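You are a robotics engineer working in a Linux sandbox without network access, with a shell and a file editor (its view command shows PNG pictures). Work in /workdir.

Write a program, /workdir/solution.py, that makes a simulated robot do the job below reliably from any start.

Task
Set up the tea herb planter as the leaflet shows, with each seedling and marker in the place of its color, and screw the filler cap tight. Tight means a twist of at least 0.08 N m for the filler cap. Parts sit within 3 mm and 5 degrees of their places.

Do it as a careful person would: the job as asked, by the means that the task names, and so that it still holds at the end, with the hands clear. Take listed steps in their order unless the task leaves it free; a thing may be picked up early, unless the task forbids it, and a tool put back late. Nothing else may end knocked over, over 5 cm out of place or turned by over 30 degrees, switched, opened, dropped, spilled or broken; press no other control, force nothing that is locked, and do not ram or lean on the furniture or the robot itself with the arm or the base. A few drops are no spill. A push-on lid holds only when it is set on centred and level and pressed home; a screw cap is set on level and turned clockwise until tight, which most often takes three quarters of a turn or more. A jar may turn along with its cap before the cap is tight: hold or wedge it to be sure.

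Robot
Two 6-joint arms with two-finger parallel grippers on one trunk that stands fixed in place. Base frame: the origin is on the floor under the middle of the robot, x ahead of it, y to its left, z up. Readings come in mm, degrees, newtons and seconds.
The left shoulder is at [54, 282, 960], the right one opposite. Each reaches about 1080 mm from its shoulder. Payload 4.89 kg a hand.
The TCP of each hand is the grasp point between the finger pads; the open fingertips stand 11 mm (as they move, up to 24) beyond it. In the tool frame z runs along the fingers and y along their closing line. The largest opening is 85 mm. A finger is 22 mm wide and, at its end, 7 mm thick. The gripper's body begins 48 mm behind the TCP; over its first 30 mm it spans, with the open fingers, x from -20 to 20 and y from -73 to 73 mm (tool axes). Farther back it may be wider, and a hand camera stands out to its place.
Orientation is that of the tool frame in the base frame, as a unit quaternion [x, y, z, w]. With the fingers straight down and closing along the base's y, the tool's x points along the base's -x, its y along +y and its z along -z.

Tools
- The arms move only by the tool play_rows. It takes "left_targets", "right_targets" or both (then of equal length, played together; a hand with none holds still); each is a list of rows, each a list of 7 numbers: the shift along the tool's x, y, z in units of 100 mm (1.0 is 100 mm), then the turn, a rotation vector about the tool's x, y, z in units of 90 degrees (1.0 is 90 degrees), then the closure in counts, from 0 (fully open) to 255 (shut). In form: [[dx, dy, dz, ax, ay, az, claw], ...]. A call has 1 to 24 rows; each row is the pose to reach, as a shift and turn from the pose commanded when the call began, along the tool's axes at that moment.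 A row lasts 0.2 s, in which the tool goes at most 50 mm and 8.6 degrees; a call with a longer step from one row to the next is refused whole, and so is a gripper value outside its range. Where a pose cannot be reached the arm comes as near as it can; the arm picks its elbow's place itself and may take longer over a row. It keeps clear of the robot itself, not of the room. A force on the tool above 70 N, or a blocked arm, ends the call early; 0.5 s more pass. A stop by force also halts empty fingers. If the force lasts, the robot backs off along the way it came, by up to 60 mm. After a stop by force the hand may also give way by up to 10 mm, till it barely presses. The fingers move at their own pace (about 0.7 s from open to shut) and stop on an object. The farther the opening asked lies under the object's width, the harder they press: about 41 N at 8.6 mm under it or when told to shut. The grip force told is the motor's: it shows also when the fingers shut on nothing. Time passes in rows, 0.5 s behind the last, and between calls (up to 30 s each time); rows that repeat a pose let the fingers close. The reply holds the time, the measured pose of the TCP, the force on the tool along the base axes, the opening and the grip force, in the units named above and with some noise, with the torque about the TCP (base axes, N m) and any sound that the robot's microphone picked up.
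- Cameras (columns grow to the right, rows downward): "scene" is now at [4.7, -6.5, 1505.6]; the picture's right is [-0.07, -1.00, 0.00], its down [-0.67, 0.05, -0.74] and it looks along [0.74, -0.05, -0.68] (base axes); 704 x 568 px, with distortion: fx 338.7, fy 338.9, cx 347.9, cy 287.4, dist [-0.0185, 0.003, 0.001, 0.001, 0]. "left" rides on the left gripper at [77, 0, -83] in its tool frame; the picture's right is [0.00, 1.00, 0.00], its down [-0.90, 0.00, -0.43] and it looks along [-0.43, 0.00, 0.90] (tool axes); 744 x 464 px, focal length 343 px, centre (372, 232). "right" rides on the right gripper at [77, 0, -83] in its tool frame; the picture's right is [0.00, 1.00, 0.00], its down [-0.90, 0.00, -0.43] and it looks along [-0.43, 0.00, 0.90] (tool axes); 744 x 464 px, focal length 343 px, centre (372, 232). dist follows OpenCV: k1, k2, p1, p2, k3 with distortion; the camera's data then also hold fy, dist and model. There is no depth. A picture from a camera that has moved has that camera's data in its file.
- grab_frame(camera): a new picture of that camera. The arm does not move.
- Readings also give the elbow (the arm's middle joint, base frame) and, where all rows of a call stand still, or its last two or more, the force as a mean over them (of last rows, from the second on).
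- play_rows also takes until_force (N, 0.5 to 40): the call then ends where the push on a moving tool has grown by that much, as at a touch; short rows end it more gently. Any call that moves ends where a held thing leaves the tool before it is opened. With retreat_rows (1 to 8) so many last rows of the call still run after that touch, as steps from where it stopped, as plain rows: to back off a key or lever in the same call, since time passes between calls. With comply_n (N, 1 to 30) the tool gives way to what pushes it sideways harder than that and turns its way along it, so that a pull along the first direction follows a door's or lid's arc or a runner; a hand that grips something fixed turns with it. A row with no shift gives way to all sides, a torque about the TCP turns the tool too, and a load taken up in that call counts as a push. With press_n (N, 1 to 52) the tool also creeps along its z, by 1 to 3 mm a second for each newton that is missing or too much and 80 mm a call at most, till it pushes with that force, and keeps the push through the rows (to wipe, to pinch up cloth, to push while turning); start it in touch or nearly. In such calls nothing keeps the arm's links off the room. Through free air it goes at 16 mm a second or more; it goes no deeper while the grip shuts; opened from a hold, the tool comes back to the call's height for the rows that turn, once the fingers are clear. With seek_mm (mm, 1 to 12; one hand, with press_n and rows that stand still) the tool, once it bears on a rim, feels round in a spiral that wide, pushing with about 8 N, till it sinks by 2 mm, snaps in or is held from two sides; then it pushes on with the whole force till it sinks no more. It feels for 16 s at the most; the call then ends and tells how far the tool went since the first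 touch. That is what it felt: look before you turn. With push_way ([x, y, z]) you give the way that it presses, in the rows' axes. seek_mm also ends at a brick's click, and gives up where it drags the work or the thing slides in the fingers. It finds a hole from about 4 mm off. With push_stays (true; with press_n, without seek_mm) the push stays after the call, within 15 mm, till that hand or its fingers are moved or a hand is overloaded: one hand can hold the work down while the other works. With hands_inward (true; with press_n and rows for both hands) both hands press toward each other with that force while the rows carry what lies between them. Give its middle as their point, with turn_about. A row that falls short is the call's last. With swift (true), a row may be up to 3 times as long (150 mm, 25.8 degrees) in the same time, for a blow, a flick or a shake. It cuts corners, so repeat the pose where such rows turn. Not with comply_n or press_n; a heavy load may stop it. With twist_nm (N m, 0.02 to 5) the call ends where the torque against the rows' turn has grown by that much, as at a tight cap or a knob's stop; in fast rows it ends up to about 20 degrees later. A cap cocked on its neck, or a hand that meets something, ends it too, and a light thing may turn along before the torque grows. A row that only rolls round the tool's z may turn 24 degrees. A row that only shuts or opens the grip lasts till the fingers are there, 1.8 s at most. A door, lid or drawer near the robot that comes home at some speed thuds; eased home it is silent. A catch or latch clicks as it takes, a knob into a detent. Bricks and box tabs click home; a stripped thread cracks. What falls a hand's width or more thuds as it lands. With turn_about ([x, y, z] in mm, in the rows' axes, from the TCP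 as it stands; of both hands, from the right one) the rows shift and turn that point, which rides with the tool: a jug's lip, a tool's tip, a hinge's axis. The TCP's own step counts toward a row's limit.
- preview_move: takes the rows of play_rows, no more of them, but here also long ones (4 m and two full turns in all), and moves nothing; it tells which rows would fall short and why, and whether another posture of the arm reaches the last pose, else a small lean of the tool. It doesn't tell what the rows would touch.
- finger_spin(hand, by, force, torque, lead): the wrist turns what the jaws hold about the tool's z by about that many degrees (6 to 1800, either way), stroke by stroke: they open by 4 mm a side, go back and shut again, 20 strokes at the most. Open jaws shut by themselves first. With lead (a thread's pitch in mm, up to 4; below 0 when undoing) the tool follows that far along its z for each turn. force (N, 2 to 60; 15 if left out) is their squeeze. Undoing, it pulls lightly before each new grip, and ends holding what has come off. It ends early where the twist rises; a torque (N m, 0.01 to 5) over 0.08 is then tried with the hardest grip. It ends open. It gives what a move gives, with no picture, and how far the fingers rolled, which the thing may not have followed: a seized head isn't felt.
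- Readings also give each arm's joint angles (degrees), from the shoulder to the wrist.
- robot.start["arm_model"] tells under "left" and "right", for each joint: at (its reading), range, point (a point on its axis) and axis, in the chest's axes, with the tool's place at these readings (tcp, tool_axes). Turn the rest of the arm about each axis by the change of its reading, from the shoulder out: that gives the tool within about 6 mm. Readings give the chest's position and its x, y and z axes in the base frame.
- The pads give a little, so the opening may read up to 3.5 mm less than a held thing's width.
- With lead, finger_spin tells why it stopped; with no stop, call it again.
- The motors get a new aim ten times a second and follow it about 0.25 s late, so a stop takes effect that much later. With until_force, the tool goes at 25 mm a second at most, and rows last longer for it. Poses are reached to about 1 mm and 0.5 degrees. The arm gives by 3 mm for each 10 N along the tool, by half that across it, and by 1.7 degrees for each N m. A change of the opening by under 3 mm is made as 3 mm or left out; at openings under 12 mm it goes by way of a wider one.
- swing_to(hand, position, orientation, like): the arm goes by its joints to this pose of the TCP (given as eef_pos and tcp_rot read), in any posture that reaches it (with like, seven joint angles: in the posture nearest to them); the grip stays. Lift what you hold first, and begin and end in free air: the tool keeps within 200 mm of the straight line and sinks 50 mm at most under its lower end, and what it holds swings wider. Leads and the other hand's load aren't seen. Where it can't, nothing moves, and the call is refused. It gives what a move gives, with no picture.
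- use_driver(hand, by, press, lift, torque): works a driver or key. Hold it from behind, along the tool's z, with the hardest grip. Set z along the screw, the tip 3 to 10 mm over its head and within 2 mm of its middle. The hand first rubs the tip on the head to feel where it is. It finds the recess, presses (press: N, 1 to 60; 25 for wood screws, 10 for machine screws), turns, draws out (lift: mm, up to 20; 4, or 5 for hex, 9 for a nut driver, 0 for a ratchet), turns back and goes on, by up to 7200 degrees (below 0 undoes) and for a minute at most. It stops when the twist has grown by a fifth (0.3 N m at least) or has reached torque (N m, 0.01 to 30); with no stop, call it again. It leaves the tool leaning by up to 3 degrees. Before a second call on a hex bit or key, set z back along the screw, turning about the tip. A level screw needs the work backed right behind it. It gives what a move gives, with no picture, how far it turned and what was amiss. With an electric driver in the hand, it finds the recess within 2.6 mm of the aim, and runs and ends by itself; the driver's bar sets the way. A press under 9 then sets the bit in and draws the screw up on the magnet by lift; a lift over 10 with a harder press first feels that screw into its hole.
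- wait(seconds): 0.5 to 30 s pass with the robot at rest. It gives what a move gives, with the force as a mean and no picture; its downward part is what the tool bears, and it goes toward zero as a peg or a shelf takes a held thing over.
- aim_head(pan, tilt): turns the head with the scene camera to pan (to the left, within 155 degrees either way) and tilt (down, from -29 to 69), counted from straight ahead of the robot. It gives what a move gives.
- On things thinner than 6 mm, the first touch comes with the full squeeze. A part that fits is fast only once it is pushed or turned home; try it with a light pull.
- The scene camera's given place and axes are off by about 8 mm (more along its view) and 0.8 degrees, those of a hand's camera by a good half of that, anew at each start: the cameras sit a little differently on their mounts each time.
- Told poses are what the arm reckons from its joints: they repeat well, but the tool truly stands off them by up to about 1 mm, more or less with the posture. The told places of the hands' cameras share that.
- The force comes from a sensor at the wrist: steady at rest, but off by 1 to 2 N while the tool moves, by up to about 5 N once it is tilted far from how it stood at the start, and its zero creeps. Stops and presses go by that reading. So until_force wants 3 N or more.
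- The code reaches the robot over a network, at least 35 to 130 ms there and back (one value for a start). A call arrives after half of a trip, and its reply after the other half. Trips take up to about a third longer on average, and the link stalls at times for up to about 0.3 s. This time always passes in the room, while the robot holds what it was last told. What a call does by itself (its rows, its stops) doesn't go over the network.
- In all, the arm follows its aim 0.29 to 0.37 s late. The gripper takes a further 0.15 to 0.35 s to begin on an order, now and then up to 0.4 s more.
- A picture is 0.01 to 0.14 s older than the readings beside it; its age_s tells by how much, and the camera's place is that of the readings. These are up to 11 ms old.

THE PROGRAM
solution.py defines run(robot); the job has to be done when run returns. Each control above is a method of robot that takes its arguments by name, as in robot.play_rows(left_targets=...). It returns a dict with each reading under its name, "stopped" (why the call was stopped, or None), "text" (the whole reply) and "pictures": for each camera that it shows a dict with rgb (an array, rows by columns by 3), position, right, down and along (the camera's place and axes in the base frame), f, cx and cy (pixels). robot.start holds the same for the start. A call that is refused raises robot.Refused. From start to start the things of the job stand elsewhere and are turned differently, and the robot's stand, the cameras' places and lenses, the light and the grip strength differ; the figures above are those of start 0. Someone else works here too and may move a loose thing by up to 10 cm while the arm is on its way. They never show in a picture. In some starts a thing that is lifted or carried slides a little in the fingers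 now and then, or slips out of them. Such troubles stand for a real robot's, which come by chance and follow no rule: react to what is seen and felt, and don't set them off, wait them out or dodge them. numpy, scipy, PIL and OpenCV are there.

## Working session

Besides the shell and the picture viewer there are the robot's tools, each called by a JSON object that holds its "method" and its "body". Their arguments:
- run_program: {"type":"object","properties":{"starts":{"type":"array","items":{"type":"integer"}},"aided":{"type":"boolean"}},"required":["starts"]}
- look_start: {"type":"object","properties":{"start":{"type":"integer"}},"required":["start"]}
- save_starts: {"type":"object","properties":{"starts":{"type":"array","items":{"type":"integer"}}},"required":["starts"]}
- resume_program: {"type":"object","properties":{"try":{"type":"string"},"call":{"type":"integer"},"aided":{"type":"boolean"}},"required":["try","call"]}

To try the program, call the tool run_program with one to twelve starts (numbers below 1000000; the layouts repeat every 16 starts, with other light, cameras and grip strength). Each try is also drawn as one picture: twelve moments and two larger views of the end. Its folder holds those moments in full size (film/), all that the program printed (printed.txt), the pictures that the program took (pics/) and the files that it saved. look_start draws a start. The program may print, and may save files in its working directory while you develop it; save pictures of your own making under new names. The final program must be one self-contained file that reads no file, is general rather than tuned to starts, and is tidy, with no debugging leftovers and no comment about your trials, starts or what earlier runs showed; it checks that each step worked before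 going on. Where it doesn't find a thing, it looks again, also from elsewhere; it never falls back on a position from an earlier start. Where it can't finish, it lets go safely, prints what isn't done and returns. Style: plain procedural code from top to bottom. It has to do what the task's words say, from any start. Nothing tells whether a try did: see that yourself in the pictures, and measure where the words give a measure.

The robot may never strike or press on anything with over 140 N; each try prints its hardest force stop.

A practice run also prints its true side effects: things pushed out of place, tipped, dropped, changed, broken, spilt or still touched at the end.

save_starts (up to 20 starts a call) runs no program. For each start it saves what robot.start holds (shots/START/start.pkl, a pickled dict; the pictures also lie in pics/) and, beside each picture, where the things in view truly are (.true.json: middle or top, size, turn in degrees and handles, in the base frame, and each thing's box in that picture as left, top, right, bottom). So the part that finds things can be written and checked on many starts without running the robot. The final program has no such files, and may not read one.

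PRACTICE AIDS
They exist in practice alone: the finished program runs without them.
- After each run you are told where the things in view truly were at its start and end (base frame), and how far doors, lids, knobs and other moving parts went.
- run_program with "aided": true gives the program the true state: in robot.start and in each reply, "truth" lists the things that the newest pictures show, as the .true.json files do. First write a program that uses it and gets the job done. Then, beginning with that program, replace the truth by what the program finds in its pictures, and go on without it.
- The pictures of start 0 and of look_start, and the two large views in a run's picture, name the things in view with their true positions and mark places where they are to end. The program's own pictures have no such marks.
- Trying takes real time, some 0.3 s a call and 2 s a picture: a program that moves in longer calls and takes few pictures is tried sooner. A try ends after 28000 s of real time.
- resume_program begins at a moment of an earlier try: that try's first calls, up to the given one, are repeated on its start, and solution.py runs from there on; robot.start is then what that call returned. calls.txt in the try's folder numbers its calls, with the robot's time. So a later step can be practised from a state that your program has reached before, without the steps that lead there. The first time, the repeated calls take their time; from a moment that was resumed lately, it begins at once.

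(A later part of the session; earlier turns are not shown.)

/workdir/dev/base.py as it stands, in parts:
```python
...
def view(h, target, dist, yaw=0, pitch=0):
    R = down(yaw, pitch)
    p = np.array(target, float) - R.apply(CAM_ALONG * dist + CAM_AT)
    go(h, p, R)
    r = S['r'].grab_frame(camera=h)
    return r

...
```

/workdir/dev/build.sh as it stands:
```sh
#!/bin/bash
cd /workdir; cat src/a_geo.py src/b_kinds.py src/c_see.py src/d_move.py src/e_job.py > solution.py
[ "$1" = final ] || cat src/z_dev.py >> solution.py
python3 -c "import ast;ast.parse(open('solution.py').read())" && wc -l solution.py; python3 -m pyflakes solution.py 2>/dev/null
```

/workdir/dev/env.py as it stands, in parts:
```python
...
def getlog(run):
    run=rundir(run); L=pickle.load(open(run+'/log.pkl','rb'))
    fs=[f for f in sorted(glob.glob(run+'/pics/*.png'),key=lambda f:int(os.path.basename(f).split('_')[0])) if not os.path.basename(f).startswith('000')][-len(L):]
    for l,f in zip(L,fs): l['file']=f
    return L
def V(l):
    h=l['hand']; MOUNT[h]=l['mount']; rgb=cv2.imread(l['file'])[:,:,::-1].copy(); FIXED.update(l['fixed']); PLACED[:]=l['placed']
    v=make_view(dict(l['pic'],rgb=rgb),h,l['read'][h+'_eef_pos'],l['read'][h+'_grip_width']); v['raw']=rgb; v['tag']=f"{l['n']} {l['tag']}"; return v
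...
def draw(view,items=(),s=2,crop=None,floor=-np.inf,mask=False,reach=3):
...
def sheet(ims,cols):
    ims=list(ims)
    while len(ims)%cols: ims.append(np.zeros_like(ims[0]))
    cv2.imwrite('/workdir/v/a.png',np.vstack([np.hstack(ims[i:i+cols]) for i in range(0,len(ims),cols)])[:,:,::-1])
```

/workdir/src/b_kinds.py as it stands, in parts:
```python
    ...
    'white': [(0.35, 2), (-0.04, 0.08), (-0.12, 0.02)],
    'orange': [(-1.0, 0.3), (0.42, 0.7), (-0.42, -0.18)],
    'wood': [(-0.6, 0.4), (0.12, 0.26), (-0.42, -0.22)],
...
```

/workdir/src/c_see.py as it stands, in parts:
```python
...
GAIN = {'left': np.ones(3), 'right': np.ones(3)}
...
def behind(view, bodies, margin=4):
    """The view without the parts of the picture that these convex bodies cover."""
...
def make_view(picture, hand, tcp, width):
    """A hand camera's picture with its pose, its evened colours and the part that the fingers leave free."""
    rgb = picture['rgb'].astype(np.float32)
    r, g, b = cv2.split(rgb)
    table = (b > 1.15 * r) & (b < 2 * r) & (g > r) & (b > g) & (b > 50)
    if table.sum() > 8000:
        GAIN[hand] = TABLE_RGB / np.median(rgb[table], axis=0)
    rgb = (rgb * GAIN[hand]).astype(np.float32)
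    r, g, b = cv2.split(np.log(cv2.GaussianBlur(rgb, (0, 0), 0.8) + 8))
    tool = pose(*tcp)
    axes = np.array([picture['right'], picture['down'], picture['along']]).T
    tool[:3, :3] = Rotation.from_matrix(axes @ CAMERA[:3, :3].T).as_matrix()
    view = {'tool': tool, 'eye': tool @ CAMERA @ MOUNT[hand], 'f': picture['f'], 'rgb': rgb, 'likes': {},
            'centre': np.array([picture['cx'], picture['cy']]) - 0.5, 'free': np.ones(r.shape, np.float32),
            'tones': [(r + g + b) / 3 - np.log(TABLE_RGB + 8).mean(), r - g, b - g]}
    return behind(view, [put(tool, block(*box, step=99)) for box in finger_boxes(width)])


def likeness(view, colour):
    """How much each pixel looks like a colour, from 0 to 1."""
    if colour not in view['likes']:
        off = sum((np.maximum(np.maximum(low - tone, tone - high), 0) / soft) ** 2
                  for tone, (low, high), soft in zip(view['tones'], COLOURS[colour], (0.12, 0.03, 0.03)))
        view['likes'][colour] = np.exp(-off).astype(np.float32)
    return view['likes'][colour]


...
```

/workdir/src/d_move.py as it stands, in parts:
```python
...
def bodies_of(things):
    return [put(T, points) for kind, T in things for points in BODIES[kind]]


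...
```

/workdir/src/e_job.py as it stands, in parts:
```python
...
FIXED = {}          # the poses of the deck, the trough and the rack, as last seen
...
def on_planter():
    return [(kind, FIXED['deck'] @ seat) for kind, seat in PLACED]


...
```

```bash
cd /workdir; tail -40 runs/013_start0/trace.txt; cat runs/013_start0/printed.txt | head -30
```

```text
 590.5 plan_grasp red seedling at [ 783.9 -324.   745.     0.     0.    -4.8] cost 81 [-4.8 10. ]
 594.0 look 73 right take:red seedling w 48.4 gf 0.0
 601.2 play right ['until_force'] z 821.1 of 821.2 F [0.0, 0.3, 0.1] 
 602.9 set_fingers right 24 -> 26.0 gf 4.6
 602.9 take red seedling [  10.    -0.5   75.9   -0.1 -170.1   -0.8]
 608.4 look 74 right set_down:red seedling w 26.0 gf 3.9
 608.4 fit deck share 0.98 moved [-0.1  0.2 -0.   0.  -0.   0. ]
 608.4 locate_deck True [746.8 -71.1 820.    0.   -0.    0.4]
 617.0 play right ['until_force'] z 870.6 of 870.9 F [-0.2, 0.3, 0.0] 
 618.8 play right ['until_force'] z 861.2 of 861.0 F [-0.6, 0.0, -0.2] 
 620.3 set_fingers right 40 -> 40.5 gf 0.1
 622.4 look 75 right set_down:red seedling w 40.5 gf 0.1
 627.3 look 76 left survey w 85.1 gf 0.0
 629.1 look 77 left survey w 85.1 gf 0.0
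 629.1 survey domd892,294 domd892,198 domd1035,303 domd1015,183
 631.1 set_fingers left 66 -> 66.4 gf 0.0
 631.1 plan_grasp dome at [891.6 198.2 740.    0.    0.    0. ] cost 6 [-0. 10.]
 634.5 look 78 left take:dome w 66.4 gf 0.0
 641.1 play left ['until_force'] z 783.8 of 783.1 F [0.2, -0.9, -0.2] 
 642.7 set_fingers left 44.5 -> 48.4 gf 12.9
 642.7 take dome [   5.3    0.1   43.9    0.  -170.2    0.3]
 649.2 look 79 left set_down:dome w 48.4 gf 13.1
 649.2 fit deck share 1.00 moved [ 0.5  1.3 -0.4 -0.   0.  -0. ]
 649.2 locate_deck True [747.4 -69.8 819.6  -0.    0.    0.4]
 657.8 play left ['until_force'] z 866.9 of 866.4 F [-0.2, 0.0, 0.7] 
 658.7 play left ['until_force'] z 866.7 of 866.4 F [0.0, -0.7, 2.0] 
 660.2 set_fingers left 57 -> 57.6 gf 0.1
 662.2 look 80 left set_down:dome w 57.6 gf 0.1
 665.6 look 81 left survey w 85.1 gf 0.0
 667.4 look 82 left survey w 85.1 gf 0.0
 667.4 survey domd892,295 domd1035,303 domd1016,183
 669.3 set_fingers left 66 -> 66.4 gf 0.0
 669.3 plan_grasp dome at [892.2 294.5 740.    0.    0.    0. ] cost 10 [ 0. 10.]
 672.7 look 83 left take:dome w 66.4 gf 0.0
 678.3 play left ['until_force'] z 782.6 of 783.1 F [0.4, -0.3, -0.2] 
 679.8 set_fingers left 44.5 -> 48.4 gf 13.7
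 679.8 take dome [   5.6    0.    42.6   -0.  -169.7   -0. ]
 686.0 look 84 left set_down:dome w 48.4 gf 13.8
 686.0 fit deck share 0.47 moved [-0.2 -0.5 -0.1  0.  -0.   0. ]
 686.0 locate_deck False [747.4 -69.8 819.6  -0.    0.    0.4]
Not done: the deck is not where it was
placed 11 cpu 23
```

```bash
cd /workdir; cat > dev/t7.py <<'E'
exec(open('/workdir/dev/env.py').read())
L=getlog('013')
ims=[]
for n in (79,80,84):
    l=L[n]; v=V(l)
    hid=[('dome',v['tool']@l['held'])] if n!=80 else []
    v2=behind(v,bodies_of(on_planter()+hid),6)
    ims.append(draw(v2,[('deck',FIXED['deck'])],1.3,mask=True))
sheet(ims,2)
E
python3 dev/t7.py
```

```text
(no output)
```

View /workdir/v/a.png

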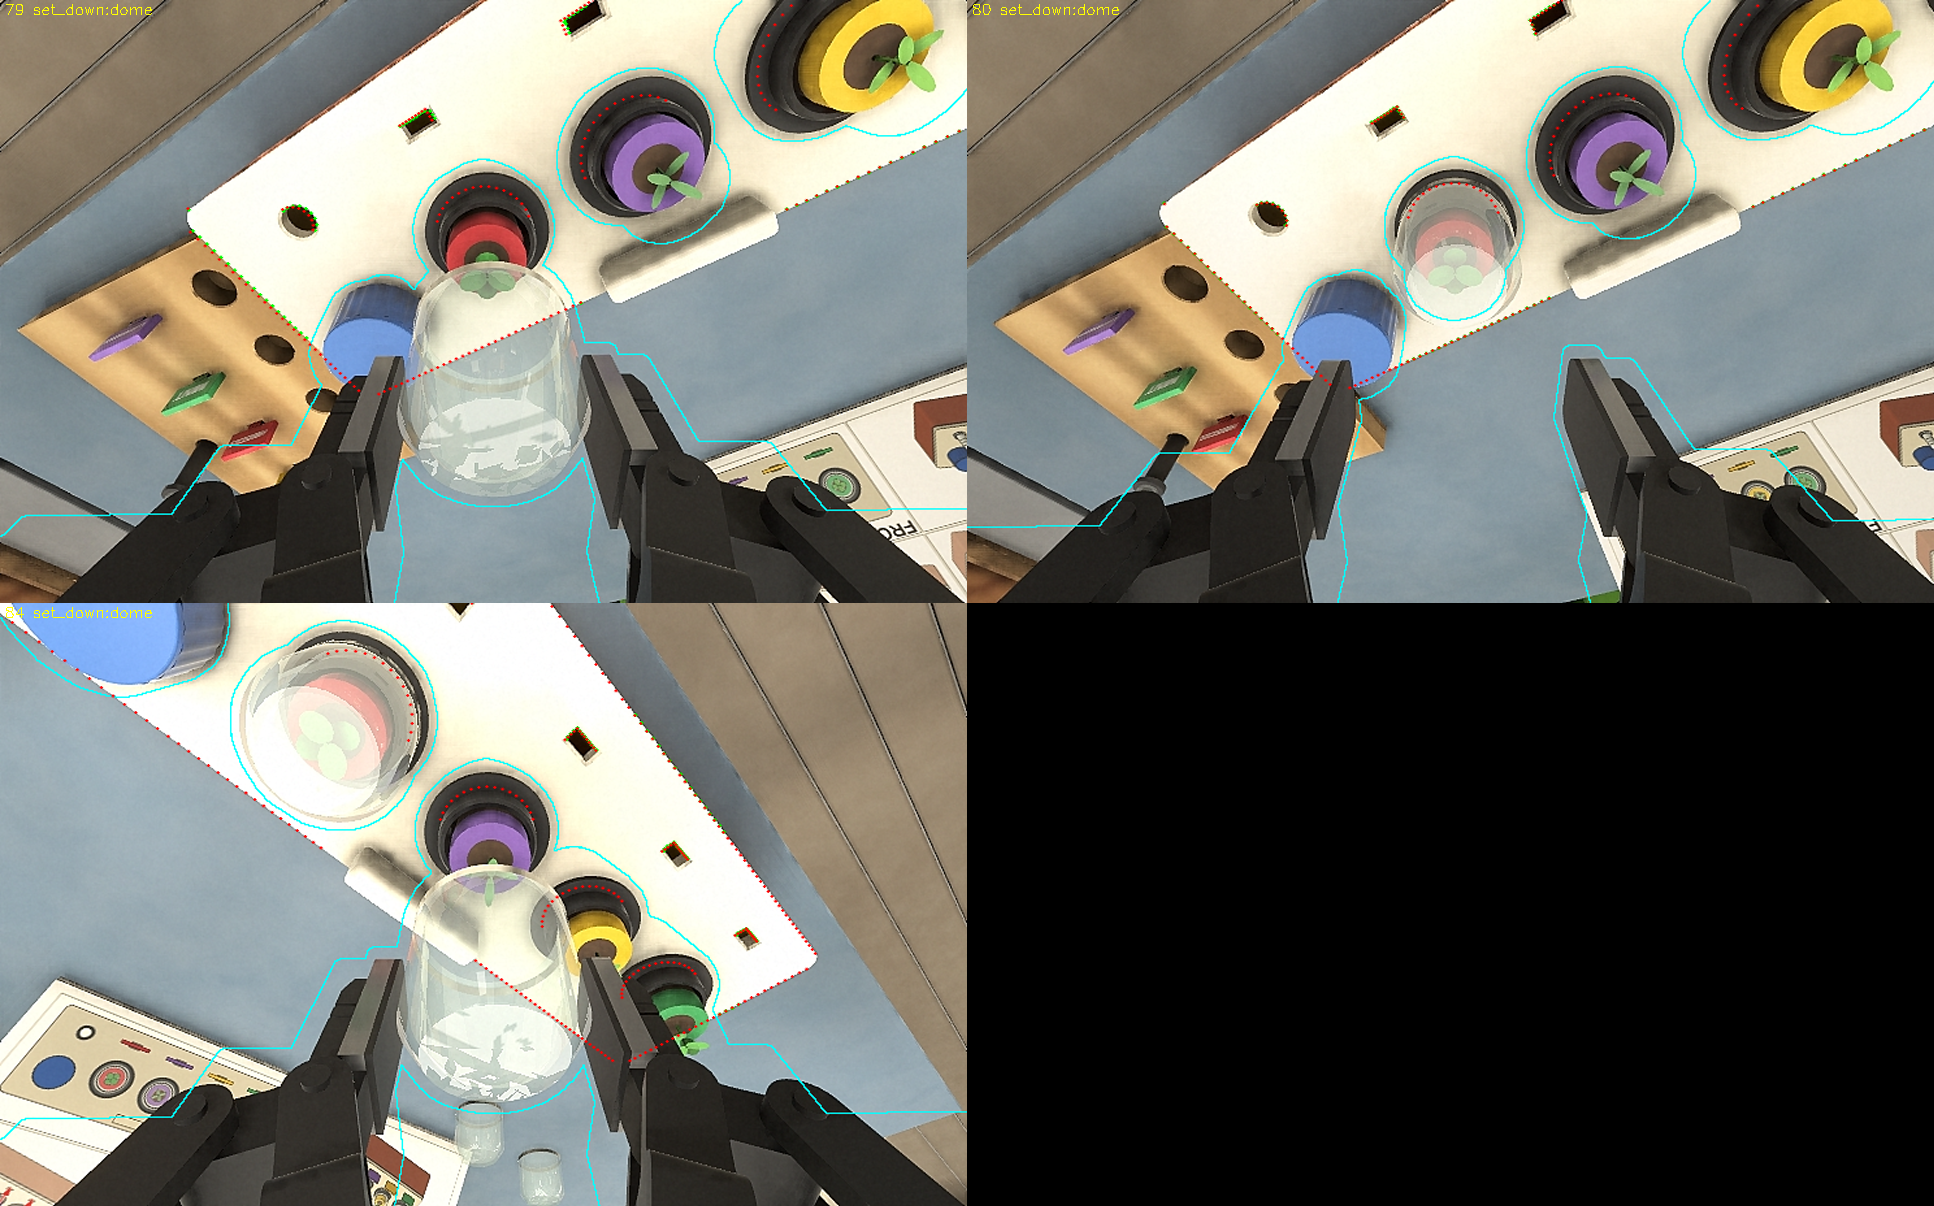

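```bash
cd /workdir; cat > dev/t8.py <<'E'
exec(open('/workdir/dev/env.py').read())
np.set_printoptions(precision=2)
L=getlog('013')
for n,pts in ((84,[(60,60),(180,130),(500,150),(600,260),(420,60)]),(79,[(170,170),(300,70),(680,120)])):
    v=V(L[n]); print(GAIN)
    for x,y in pts: print(n,v['raw'][y,x],np.array([t[y,x] for t in v['tones']]),likeness(v,'white')[y,x].round(2))
E
python3 dev/t8.py; ls shots | wc -l; ls runs
```

```text
{'left': array([0.69, 0.73, 0.8 ]), 'right': array([1., 1., 1.])}
84 [160 176 184] [ 0.04 -0.13  0.13] 0.0
84 [254 254 255] [ 0.4  -0.05  0.09] 0.0
84 [255 254 241] [ 0.38 -0.04  0.04] 0.54
84 [255 254 254] [ 0.4  -0.05  0.09] 0.0
84 [255 255 255] [ 0.4  -0.05  0.09] 0.0
{'left': array([0.77, 0.81, 0.89]), 'right': array([1., 1., 1.])}
79 [255 255 245] [ 0.49 -0.05  0.06] 0.24
79 [255 255 248] [ 0.49 -0.05  0.07] 0.06
79 [254 255 236] [ 0.48 -0.05  0.02] 0.9
16
002_start1
003_start0
004_start0
005_start0
006_start0
007_start0
008_start0
009_start1
009_start2
009_start3
009_start4
009_start5
009_start6
009_start7
009_start8
010_start0
011_start0
012_start0
013_start0
```

```bash
cd /workdir; python3 - <<'E'
import re
s=open('src/c_see.py').read()
s=s.replace("""    rgb = (rgb * GAIN[hand]).astype(np.float32)
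    r, g, b = cv2.split(np.log(cv2.GaussianBlur(rgb, (0, 0), 0.8) + 8))
""","""    burnt = cv2.GaussianBlur(rgb, (0, 0), 0.8).min(2) > 228
    rgb = (rgb * GAIN[hand]).astype(np.float32)
    r, g, b = cv2.split(np.log(cv2.GaussianBlur(rgb, (0, 0), 0.8) + 8))
""")
s=s.replace("""'rgb': rgb, 'likes': {},
""","""'rgb': rgb, 'burnt': burnt, 'likes': {},
""")
s=s.replace("""        view['likes'][colour] = np.exp(-off).astype(np.float32)
""","""        view['likes'][colour] = np.where(view['burnt'], colour == 'white', np.exp(-off)).astype(np.float32)
""")
open('src/c_see.py','w').write(s)
E
grep -n "trough" runs/013_start0/trace.txt | cut -c1-170; cat > dev/t9.py <<'E'
exec(open('/workdir/dev/env.py').read())
L=getlog('013')
ims=[]
for l in L:
    if 'trough' in l['tag'] or 'put_deck' in l['tag']:
        v=V(l); print(l['n'],l['tag'],[ (t['name'],t.get('middle'),t.get('turn')) for t in l['truth'] if 'trough' in t['name']])
        ims.append(np.hstack([draw(v,[],0.8),cv2.resize(np.dstack([likeness(v,'orange')*255]*3).astype(np.uint8),None,fx=.8,fy=.8)]))
sheet(ims,1)
E
python3 dev/t9.py
```

```text
8:  22.9 look 6 right find_big:trough w 85.1 gf 0.0
27:  77.3 plan_grasp trough at [953.4 -47.7 740.    0.    0.   -1.4] cost 8 [-91.4  10. ]
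28:  83.1 look 17 left take:trough w 30.4 gf 0.1
31:  91.3 take trough [-136.    62.9  107.7 -121.8 -121.9   10.9]
34: 106.8 fit trough share 1.00 moved [ 0.5  4.8 -0.1 -0.  -0.   0.1]
6 find_big:trough [('planter trough', None, None)]
17 take:trough [('planter trough', None, None)]
18 put_deck_on [('planter trough', None, None)]
19 put_deck_on [('planter trough', None, None)]
20 put_deck_on [('planter trough', None, None)]
```

View /workdir/v/a.png

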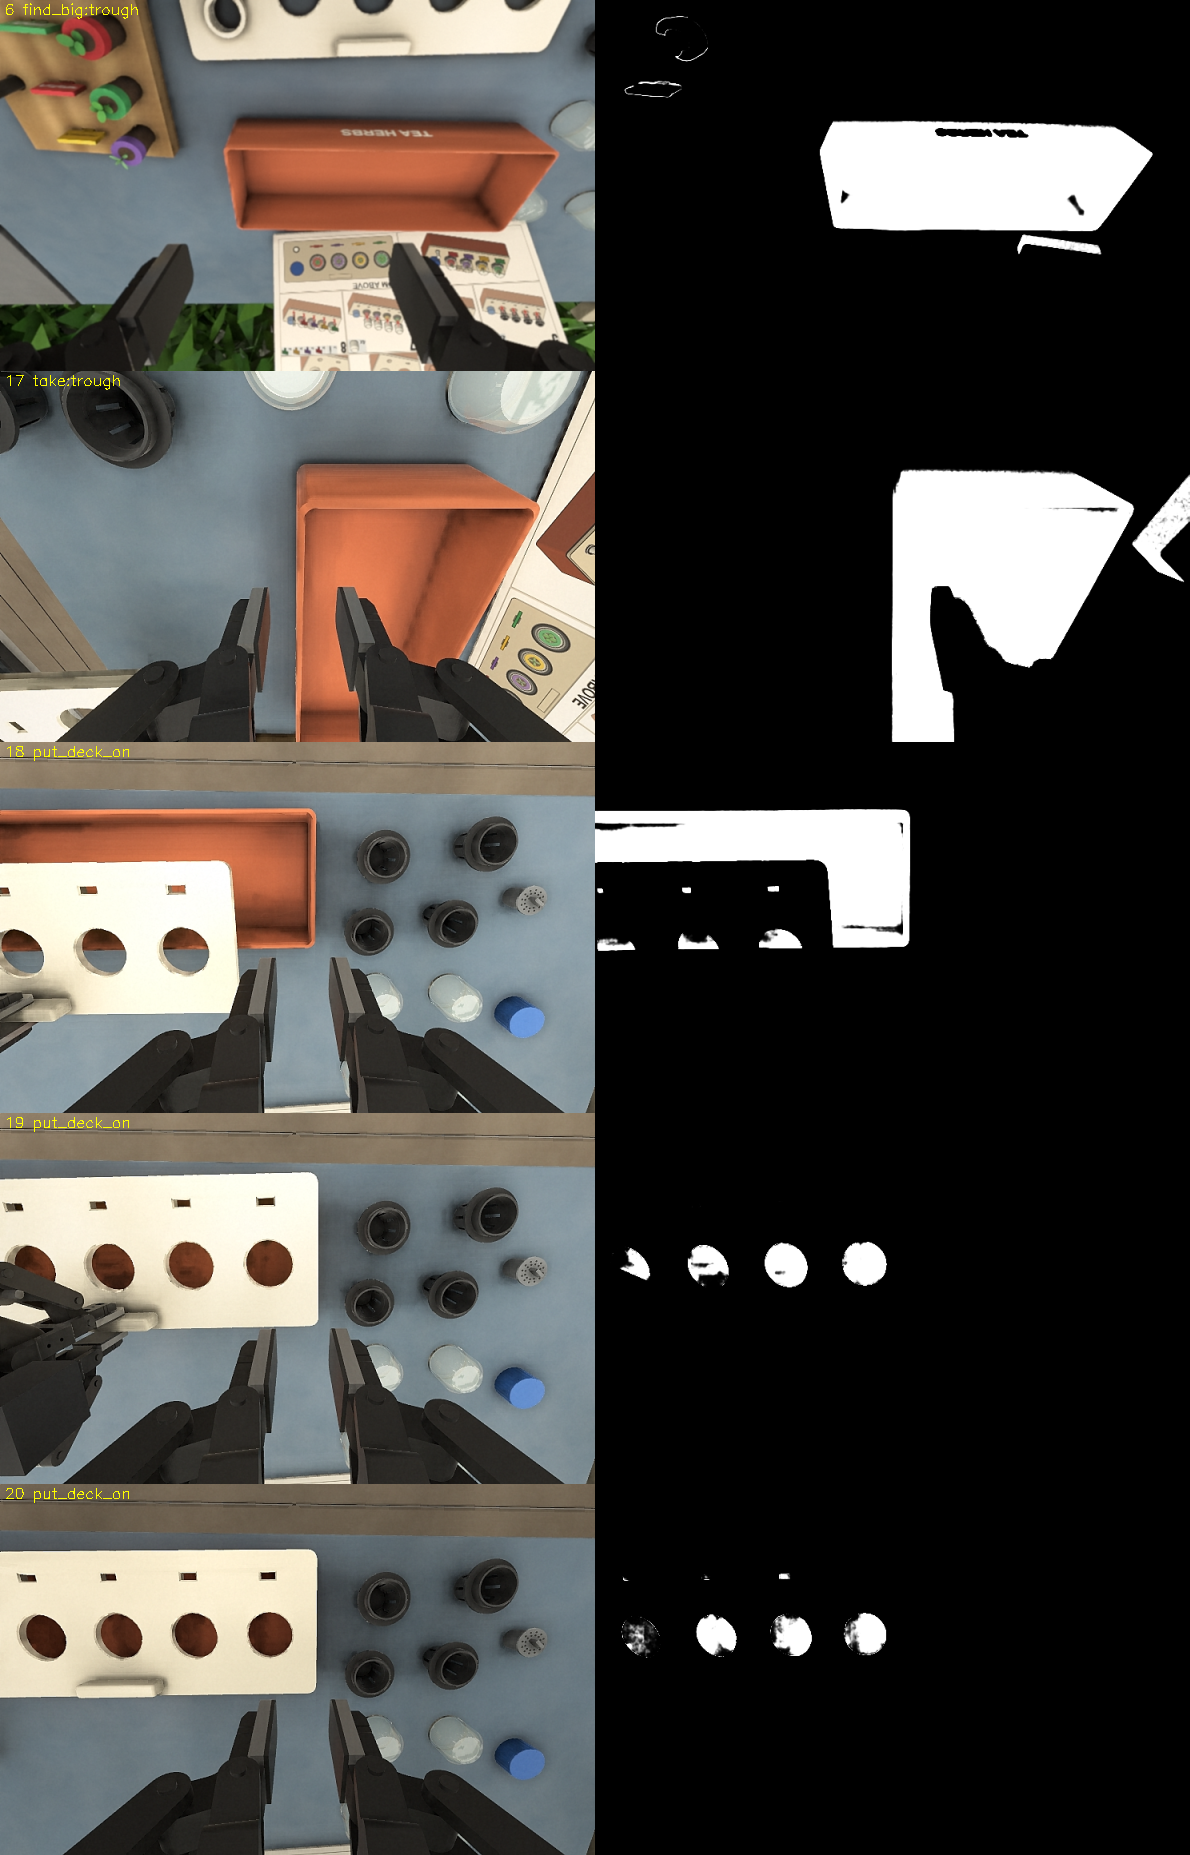

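```bash
cd /workdir; sed -i "s/'orange': \[(-1.0, 0.3), (0.42, 0.7), (-0.42, -0.18)\]/'orange': [(-1.3, 0.3), (0.32, 0.75), (-0.45, -0.1)]/" src/b_kinds.py; dev/build.sh; python3 - <<'E'
exec(open('/workdir/dev/env.py').read())
L=getlog('013')
for t in L[84]['truth']: print(t)
E
```

```text
912 solution.py
{'name': 'planter trough', 'centre': [746.0, -70.0, 776.0], 'size': [360.0, 130.0, 72.0], 'yaw': -90.0, 'tilt': 0, 'foot_top_z': [740.0, 812.0]}
{'name': 'planter deck', 'centre': [747.0, -71.0, 822.0], 'size': [360.0, 130.0, 36.0], 'yaw': -90.0, 'tilt': 0, 'foot_top_z': [804.0, 840.0]}
{'name': 'filler strainer', 'centre': [771.0, -208.0, 824.0], 'size': [33.0, 33.0, 40.0], 'yaw': -149.0, 'tilt': 0, 'foot_top_z': [804.0, 844.0]}
{'name': 'net pot', 'centre': [755.0, -71.0, 807.0], 'size': [54.0, 54.0, 53.0], 'yaw': -128.0, 'tilt': 0, 'foot_top_z': [780.0, 833.0]}
{'name': 'net pot', 'centre': [756.0, -140.0, 807.0], 'size': [54.0, 54.0, 53.0], 'yaw': -116.0, 'tilt': 0, 'foot_top_z': [780.0, 833.0]}
{'name': 'net pot', 'centre': [753.0, 67.0, 807.0], 'size': [54.0, 54.0, 53.0], 'yaw': -130.0, 'tilt': 0, 'foot_top_z': [780.0, 833.0]}
{'name': 'net pot', 'centre': [755.0, -2.0, 807.0], 'size': [54.0, 54.0, 53.0], 'yaw': -137.0, 'tilt': 0, 'foot_top_z': [780.0, 833.0]}
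{'name': 'mint seedling', 'centre': [753.0, 67.0, 823.0], 'size': [31.0, 31.0, 78.0], 'yaw': -90.0, 'tilt': 0, 'foot_top_z': [784.0, 862.0]}
{'name': 'chamomile seedling', 'centre': [753.0, -3.0, 823.0], 'size': [31.0, 31.0, 78.0], 'yaw': -90.0, 'tilt': 0, 'foot_top_z': [784.0, 862.0]}
{'name': 'lavender seedling', 'centre': [754.0, -71.0, 823.0], 'size': [31.0, 31.0, 78.0], 'yaw': -90.0, 'tilt': 0, 'foot_top_z': [784.0, 862.0]}
{'name': 'hibiscus seedling', 'centre': [756.0, -141.0, 823.0], 'size': [31.0, 31.0, 78.0], 'yaw': -90.0, 'tilt': 0, 'foot_top_z': [784.0, 862.0]}
{'name': 'seedling dome', 'centre': [756.0, -140.0, 847.0], 'size': [50.0, 50.0, 47.0], 'yaw': -128.0, 'tilt': 0, 'foot_top_z': [823.0, 870.0]}
{'name': 'seedling dome', 'centre': [755.0, -70.0, 911.0], 'size': [50.0, 50.0, 47.0], 'yaw': -39.0, 'tilt': 0, 'foot_top_z': [887.0, 934.0]}
{'name': 'seedling dome', 'centre': [1013.0, 182.0, 763.0], 'size': [50.0, 50.0, 47.0], 'yaw': -112.0, 'tilt': 0, 'foot_top_z': [740.0, 787.0]}
{'name': 'seedling dome', 'centre': [1034.0, 302.0, 763.0], 'size': [50.0, 50.0, 47.0], 'yaw': -89.0, 'tilt': 0, 'foot_top_z': [740.0, 787.0]}
{'name': 'mint marker', 'centre': [779.0, -387.0, 767.0], 'size': [42.0, 5.0, 44.0], 'yaw': -95.0, 'tilt': 0, 'foot_top_z': [745.0, 789.0]}
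```

{"method": "run_program", "body": {"starts": [0,1,2,3], "aided": true}}

```text
start 0: the program ran to its end; ended at 1021 s after 593 calls; force stops 0; side effects: none; picture: runs/014_start0/film.png
truly, at the start (base frame, mm): planter trough middle [953.0, -47.0, 776.0], turned -91.0 degrees; planter deck middle [746.0, -75.0, 758.0], turned -89.0 degrees; filler strainer middle [765.0, 356.0, 760.0], turned -127.0 degrees; net pot middle [720.0, 181.0, 766.0], turned -98.0 degrees; net pot middle [706.0, 289.0, 766.0], turned -87.0 degrees; net pot middle [800.0, 172.0, 766.0], turned -100.0 degrees; net pot middle [790.0, 263.0, 766.0], turned -92.0 degrees; mint seedling middle [840.0, -329.0, 784.0], turned -95.0 degrees; chamomile seedling middle [728.0, -319.0, 784.0], turned -95.0 degrees; lavender seedling middle [895.0, -333.0, 784.0], turned -95.0 degrees; hibiscus seedling middle [784.0, -324.0, 784.0], turned -95.0 degrees; seedling dome middle [891.0, 197.0, 763.0], turned -98.0 degrees; seedling dome middle [891.0, 294.0, 763.0], turned -85.0 degrees; seedling dome middle [1013.0, 182.0, 763.0], turned -112.0 degrees; seedling dome middle [1034.0, 302.0, 763.0], turned -89.0 degrees; mint marker middle [779.0, -387.0, 767.0], turned -95.0 degrees
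truly, at the end (base frame, mm): planter trough middle [748.0, -74.0, 776.0], turned -90.0 degrees; planter deck middle [748.0, -74.0, 822.0], turned -90.0 degrees; net pot middle [755.0, -75.0, 807.0], turned -129.0 degrees; net pot middle [755.0, -144.0, 807.0], turned -116.0 degrees; net pot middle [756.0, 62.0, 807.0], turned -55.0 degrees; net pot middle [755.0, -7.0, 807.0], turned -47.0 degrees; mint seedling middle [756.0, 63.0, 823.0], turned -90.0 degrees; chamomile seedling middle [756.0, -6.0, 823.0], turned -90.0 degrees; lavender seedling middle [755.0, -75.0, 823.0], turned -90.0 degrees; hibiscus seedling middle [755.0, -144.0, 823.0], turned -91.0 degrees; seedling dome middle [755.0, -144.0, 847.0], turned -128.0 degrees; seedling dome middle [755.0, -75.0, 847.0], turned -130.0 degrees; seedling dome middle [755.0, -7.0, 847.0], turned 158.0 degrees; seedling dome middle [756.0, 63.0, 847.0], turned -178.0 degrees; mint marker middle [703.0, 63.0, 820.0], turned -90.0 degrees; chamomile marker middle [704.0, -6.0, 820.0], turned -90.0 degrees
placed 19 cpu 44

start 1: the program ran to its end; ended at 547 s after 294 calls; force stops 0; side effects: herb mint broken; picture: runs/014_start1/film.png
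truly, at the start (base frame, mm): planter trough middle [941.0, -65.0, 776.0], turned -99.0 degrees; planter deck middle [744.0, -58.0, 758.0], turned -89.0 degrees; filler strainer middle [785.0, 389.0, 760.0], turned -124.0 degrees; net pot middle [705.0, 193.0, 766.0], turned -76.0 degrees; net pot middle [717.0, 287.0, 766.0], turned -77.0 degrees; net pot middle [828.0, 185.0, 766.0], turned -85.0 degrees; net pot middle [805.0, 258.0, 766.0], turned -90.0 degrees; mint seedling middle [902.0, -354.0, 784.0], turned -96.0 degrees; chamomile seedling middle [790.0, -342.0, 784.0], turned -96.0 degrees; lavender seedling middle [957.0, -359.0, 784.0], turned -96.0 degrees; hibiscus seedling middle [846.0, -348.0, 784.0], turned -96.0 degrees; seedling dome middle [903.0, 195.0, 763.0], turned -82.0 degrees; seedling dome middle [893.0, 271.0, 763.0], turned -93.0 degrees; seedling dome middle [982.0, 167.0, 763.0], turned -80.0 degrees; seedling dome middle [980.0, 297.0, 763.0], turned -117.0 degrees; mint marker middle [840.0, -411.0, 767.0], turned -96.0 degrees
truly, at the end (base frame, mm): planter trough middle [745.0, -57.0, 776.0], turned -89.0 degrees; planter deck middle [745.0, -57.0, 822.0], turned -89.0 degrees; net pot middle [755.0, -127.0, 807.0], turned -106.0 degrees; net pot middle [753.0, -59.0, 807.0], turned -107.0 degrees; net pot middle [752.0, 80.0, 807.0], turned -114.0 degrees; net pot middle [752.0, 11.0, 807.0], turned -134.0 degrees; mint seedling middle [902.0, -353.0, 784.0], turned -96.0 degrees; chamomile seedling middle [790.0, -342.0, 784.0], turned -96.0 degrees; lavender seedling middle [957.0, -359.0, 784.0], turned -96.0 degrees; hibiscus seedling middle [846.0, -348.0, 784.0], turned -96.0 degrees; seedling dome middle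 [903.0, 195.0, 763.0], turned -82.0 degrees; seedling dome middle [893.0, 271.0, 763.0], turned -93.0 degrees; seedling dome middle [982.0, 167.0, 763.0], turned -80.0 degrees; seedling dome middle [980.0, 297.0, 763.0], turned -117.0 degrees; mint marker middle [840.0, -411.0, 767.0], turned -96.0 degrees; chamomile marker middle [951.0, -422.0, 767.0], turned -96.0 degrees
Not done: the green seedling could not be placed
placed 6 cpu 29

start 2: the program ran to its end; ended at 1021 s after 600 calls; force stops 0; side effects: none; picture: runs/014_start2/film.png
truly, at the start (base frame, mm): planter trough middle [952.0, -75.0, 776.0], turned -92.0 degrees; planter deck middle [772.0, -53.0, 758.0], turned -96.0 degrees; filler strainer middle [819.0, 335.0, 760.0], turned -101.0 degrees; net pot middle [719.0, 181.0, 766.0], turned -96.0 degrees; net pot middle [722.0, 313.0, 766.0], turned -99.0 degrees; net pot middle [803.0, 180.0, 766.0], turned -91.0 degrees; net pot middle [810.0, 273.0, 766.0], turned -90.0 degrees; mint seedling middle [858.0, -330.0, 784.0], turned -91.0 degrees; chamomile seedling middle [746.0, -328.0, 784.0], turned -91.0 degrees; lavender seedling middle [914.0, -331.0, 784.0], turned -91.0 degrees; hibiscus seedling middle [802.0, -329.0, 784.0], turned -91.0 degrees; seedling dome middle [904.0, 160.0, 763.0], turned -83.0 degrees; seedling dome middle [881.0, 236.0, 763.0], turned -98.0 degrees; seedling dome middle [1031.0, 157.0, 763.0], turned -80.0 degrees; seedling dome middle [955.0, 296.0, 763.0], turned -92.0 degrees; mint marker middle [801.0, -392.0, 767.0], turned -91.0 degrees
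truly, at the end (base frame, mm): planter trough middle [774.0, -51.0, 776.0], turned -96.0 degrees; planter deck middle [774.0, -52.0, 822.0], turned -95.0 degrees; net pot middle [775.0, -123.0, 807.0], turned -116.0 degrees; net pot middle [782.0, -54.0, 807.0], turned -135.0 degrees; net pot middle [789.0, 14.0, 807.0], turned -7.0 degrees; net pot middle [795.0, 83.0, 807.0], turned -52.0 degrees; mint seedling middle [794.0, 83.0, 823.0], turned -96.0 degrees; chamomile seedling middle [787.0, 14.0, 823.0], turned -81.0 degrees; lavender seedling middle [781.0, -53.0, 823.0], turned -96.0 degrees; hibiscus seedling middle [775.0, -122.0, 823.0], turned -80.0 degrees; seedling dome middle [782.0, -54.0, 847.0], turned -44.0 degrees; seedling dome middle [776.0, -122.0, 847.0], turned -119.0 degrees; seedling dome middle [795.0, 82.0, 847.0], turned 166.0 degrees; seedling dome middle [788.0, 14.0, 847.0], turned -52.0 degrees; mint marker middle [743.0, 88.0, 820.0], turned -95.0 degrees; chamomile marker middle [737.0, 19.0, 820.0], turned -96.0 degrees
placed 19 cpu 47

start 3: the program ran to its end; ended at 504 s after 263 calls; force stops 0; side effects: herb mint broken; picture: runs/014_start3/film.png
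truly, at the start (base frame, mm): planter trough middle [952.0, -38.0, 776.0], turned -90.0 degrees; planter deck middle [778.0, -63.0, 758.0], turned -94.0 degrees; filler strainer middle [867.0, 387.0, 760.0], turned -97.0 degrees; net pot middle [733.0, 184.0, 766.0], turned -98.0 degrees; net pot middle [724.0, 284.0, 766.0], turned -93.0 degrees; net pot middle [822.0, 193.0, 766.0], turned -89.0 degrees; net pot middle [796.0, 277.0, 766.0], turned -92.0 degrees; mint seedling middle [858.0, -349.0, 784.0], turned -72.0 degrees; chamomile seedling middle [751.0, -383.0, 784.0], turned -72.0 degrees; lavender seedling middle [911.0, -332.0, 784.0], turned -72.0 degrees; hibiscus seedling middle [804.0, -366.0, 784.0], turned -72.0 degrees; seedling dome middle [897.0, 199.0, 763.0], turned -101.0 degrees; seedling dome middle [894.0, 295.0, 763.0], turned -83.0 degrees; seedling dome middle [1074.0, 179.0, 763.0], turned -108.0 degrees; seedling dome middle [1011.0, 261.0, 763.0], turned -86.0 degrees; mint marker middle [824.0, -426.0, 767.0], turned -72.0 degrees
truly, at the end (base frame, mm): planter trough middle [779.0, -64.0, 776.0], turned -94.0 degrees; planter deck middle [779.0, -63.0, 822.0], turned -94.0 degrees; net pot middle [787.0, -65.0, 807.0], turned -131.0 degrees; net pot middle [782.0, -134.0, 807.0], turned -126.0 degrees; net pot middle [795.0, 74.0, 807.0], turned -43.0 degrees; net pot middle [791.0, 4.0, 807.0], turned -52.0 degrees; mint seedling middle [885.0, -2.0, 752.0], turned 170.0 degrees; chamomile seedling middle [751.0, -383.0, 784.0], turned -72.0 degrees; lavender seedling middle [911.0, -332.0, 784.0], turned -72.0 degrees; hibiscus seedling middle [804.0, -366.0, 784.0], turned -72.0 degrees; seedling dome middle [897.0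, 199.0, 763.0], turned -101.0 degrees; seedling dome middle [894.0, 295.0, 763.0], turned -83.0 degrees; seedling dome middle [1074.0, 179.0, 763.0], turned -108.0 degrees; seedling dome middle [1011.0, 261.0, 763.0], turned -86.0 degrees; mint marker middle [824.0, -426.0, 767.0], turned -72.0 degrees; chamomile marker middle [930.0, -392.0, 767.0], turned -72.0 degrees
Not done: the green seedling is nowhere to be seen
placed 6 cpu 23
```

View /workdir/runs/014_start0/film.png

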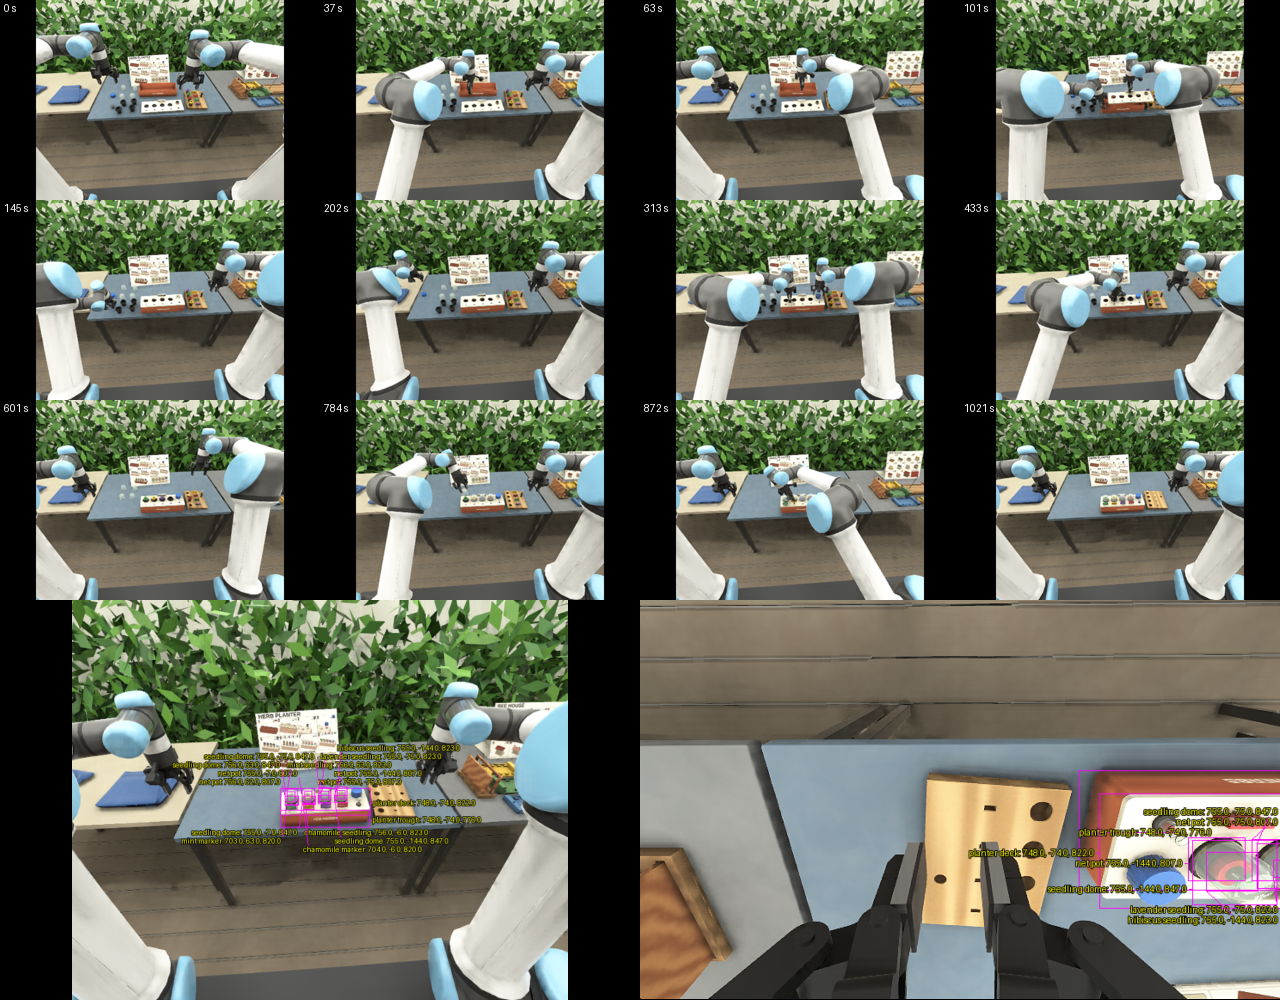

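```bash
cd /workdir; for s in 1 3; do grep -n -A400 "green seedling at" runs/014_start$s/trace.txt | grep -v "survey" | head -24 | cut -c1-150; echo; done; grep -h "set_fingers right 24" runs/014_start[02]/trace.txt; tail -22 runs/014_start0/trace.txt | cut -c1-150
```

```text
148: 471.0 plan_grasp green seedling at [ 903.5 -353.   745.     0.     0.    -5.6] cost 81 [-5.6 10. ]
149- 474.4 look 55 right take:green seedling w 48.4 gf 0.0
150- 481.8 play right ['until_force'] z 821.9 of 821.2 F [-1.1, 1.4, -1.0] 
151- 483.8 set_fingers right 24 -> 24.0 gf 7.9
152- 485.5 set_fingers right 48 -> 48.0 gf 0.0
153- 487.1 take green seedling None
157- 495.2 set_fingers right 48 -> 48.0 gf 0.0
158: 495.2 plan_grasp green seedling at [ 903.5 -353.1  745.     0.     0.    -5.6] cost 81 [-5.6 10. ]
159- 498.7 look 58 right take:green seedling w 48.0 gf 0.1
160- 506.4 play right ['until_force'] z 821.1 of 821.2 F [-0.4, 0.2, -0.3] 
161- 508.3 play right [] z 820.6 of 821.1 F [0.2, 0.9, -0.5] stopped in row 2 (right hand): the held thing left the tool;
162- 509.5 set_fingers right 24 -> 24.0 gf 0.6
163- 511.0 set_fingers right 48 -> 48.0 gf 0.1
164- 512.5 take green seedling None
169- 525.0 set_fingers right 48 -> 48.0 gf 0.1
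170: 525.0 plan_grasp green seedling at [ 902.4 -354.   745.     0.     0.    -5.7] cost 81 [-5.7 10. ]
171- 529.5 look 62 right take:green seedling w 48.0 gf 0.1
172- 529.5 take green seedling None
177- 542.2 set_fingers right 48 -> 48.0 gf 0.1
178: 542.2 plan_grasp green seedling at [ 902.4 -353.6  745.     0.     0.    -5.7] cost 81 [-5.7 10. ]
179- 546.7 look 66 right take:green seedling w 48.0 gf 0.0
180- 546.7 take green seedling None

148: 467.0 plan_grasp green seedling at [ 858.5 -348.3  745.     0.     0.    17.8] cost 81 [ 2.8 10. ]
149- 470.2 look 55 right take:green seedling w 47.9 gf 0.0
150- 478.0 play right ['until_force'] z 821.1 of 821.2 F [-0.1, -0.5, 0.3] 
151- 480.6 play right [] z 820.8 of 821.1 F [0.1, -0.3, 0.0] stopped in row 2 (right hand): the held thing left the tool;
152- 482.0 play right [] z 821.0 of 820.8 F [0.0, -0.1, 0.1] stopped in row 2 (right hand): the held thing left the tool;
153- 483.2 set_fingers right 24 -> 24.5 gf 2.0
154- 483.2 take green seedling [  10.7   -0.3   75.4  -22.4 -168.6    1.5]
155- 490.1 look 56 right set_down:green seedling w 24.5 gf 1.0

 496.7 set_fingers right 24 -> 26.0 gf 4.4
 538.3 set_fingers right 24 -> 26.0 gf 4.4
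 577.9 set_fingers right 24 -> 26.0 gf 4.1
 616.4 set_fingers right 24 -> 25.5 gf 4.1
 807.5 set_fingers right 24 -> 24.4 gf 0.1
 849.3 set_fingers right 24 -> 23.5 gf 0.0
 891.5 set_fingers right 24 -> 24.4 gf 0.1
 931.3 set_fingers right 24 -> 24.0 gf 0.0
1016.4 set_fingers right 24 -> 23.5 gf 0.0
 471.5 set_fingers right 24 -> 26.4 gf 4.4
 516.3 set_fingers right 24 -> 26.4 gf 3.8
 559.3 set_fingers right 24 -> 26.4 gf 4.6
 600.5 set_fingers right 24 -> 25.9 gf 5.2
 788.6 set_fingers right 24 -> 23.6 gf 0.0
 830.2 set_fingers right 24 -> 24.0 gf 0.0
 870.0 set_fingers right 24 -> 24.4 gf 0.2
 909.9 set_fingers right 24 -> 24.0 gf 0.0
1015.9 set_fingers right 24 -> 23.6 gf 0.3
 963.2 fit deck share 1.00 moved [-0.6  0.   0.   0.  -0.  -0. ]
 963.2 locate_deck True [747.2 -74.3 820.    0.   -0.    0. ]
 970.3 play right ['until_force'] z 857.5 of 857.4 F [-0.2, 0.3, 0.5] 
 971.6 set_fingers right 14 -> 14.1 gf 0.0
 973.6 look 122 right set_down:red marker w 14.1 gf 0.0
 977.6 look 123 right survey w 84.7 gf 0.0
 979.2 look 124 right survey w 84.7 gf 0.0
 979.2 survey gaug831,-445
 981.6 set_fingers right 32 -> 32.3 gf 0.0
 981.6 plan_grasp gauge at [ 830.6 -444.7  745.     0.     0.    -4.8] cost 6 [-4.8  0. ]
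 984.2 look 125 right take:gauge w 32.3 gf 0.0
 990.9 play right ['until_force'] z 839.0 of 839.2 F [0.0, -0.3, 0.1] 
 992.3 set_fingers right 10 -> 14.1 gf 18.3
 992.3 take gauge [ -0.5  -0.1  94.5  -0.1 179.7   0.2]
 998.4 look 126 right set_down:gauge w 14.1 gf 18.0
 998.4 fit deck share 1.00 moved [ 0.5 -0.1  0.   0.  -0.   0. ]
 998.4 locate_deck True [747.8 -74.3 820.    0.   -0.    0.1]
1003.6 play right ['until_force'] z 912.7 of 874.9 F [0.0, -0.2, 0.1] stopped in row 6 (right hand): the force on the tool changed
1011.8 play right ['until_force'] z 874.8 of 874.8 F [-0.2, -0.3, 0.6] 
1014.9 play right ['until_force'] z 854.4 of 853.0 F [-1.0, -0.6, 3.7] 
1016.4 set_fingers right 24 -> 23.5 gf 0.0
1018.4 look 127 right set_down:gauge w 23.5 gf 0.0
```

```bash
cd /workdir; cat > dev/t10.py <<'E'
exec(open('/workdir/dev/env.py').read())
ims=[]
for r,ns in (('014_start1',(55,58,62)),('014_start3',(55,56,57)),('014_start0',(55,56,57))):
    L=getlog(r)
    for n in ns:
        l=L[n]; ims.append(draw(V(l),[],2,(230,130,520,420))); print(r,n,l['tag'],[(t['centre'],t['tilt'],t['size']) for t in l['truth'] if t['name']=='mint seedling'],l['read'][l['hand']+'_eef_pos'])
sheet(ims,3)
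E
python3 dev/t10.py; grep -n "" runs/014_start3/calls.txt | sed -n 238,252p | cut -c1-260
```

```text
014_start1 55 take:green seedling [([902.0, -354.0, 784.0], 0, [31.0, 31.0, 78.0])] [900.5, -352.6, 875.9]
014_start1 58 take:green seedling [([902.0, -354.0, 784.0], 0, [31.0, 31.0, 78.0])] [900.2, -352.6, 876.0]
014_start1 62 take:green seedling [([902.0, -353.0, 784.0], 0, [31.0, 31.0, 78.0])] [899.0, -353.6, 875.3]
014_start3 55 take:green seedling [([858.0, -349.0, 784.0], 0, [31.0, 31.0, 78.0])] [855.7, -348.6, 876.8]
014_start3 56 set_down:green seedling [([795.0, 73.0, 898.0], 2, [31.0, 31.0, 78.0])] [794.6, 72.9, 934.9]
014_start3 57 survey [([885.0, -2.0, 752.0], 86, [31.0, 31.0, 78.0])] [789.9, -349.2, 1030.0]
014_start0 55 take:pot [([840.0, -329.0, 784.0], 0, [31.0, 31.0, 78.0])] [797.7, 172.4, 863.5]
014_start0 56 set_down:pot [([840.0, -329.0, 784.0], 0, [31.0, 31.0, 78.0])] [754.6, 61.4, 914.7]
014_start0 57 set_down:pot [([840.0, -329.0, 784.0], 0, [31.0, 31.0, 78.0])] [753.8, 61.3, 919.5]
238:238 461.1 s grab_frame
239:239 463.6 s play_rows
240:240 463.7 s grab_frame
241:241 467.0 s play_rows
242:242 468.9 s play_rows
243:243 470.2 s play_rows
244:244 470.3 s grab_frame
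245:245 472.3 s play_rows
246:246 473.5 s play_rows
247:247 474.7 s play_rows
248:248 478.0 s play_rows
249:249 480.6 s play_rows
250:250 482.0 s play_rows
251:251 483.2 s play_rows
252:252 485.4 s play_rows
```

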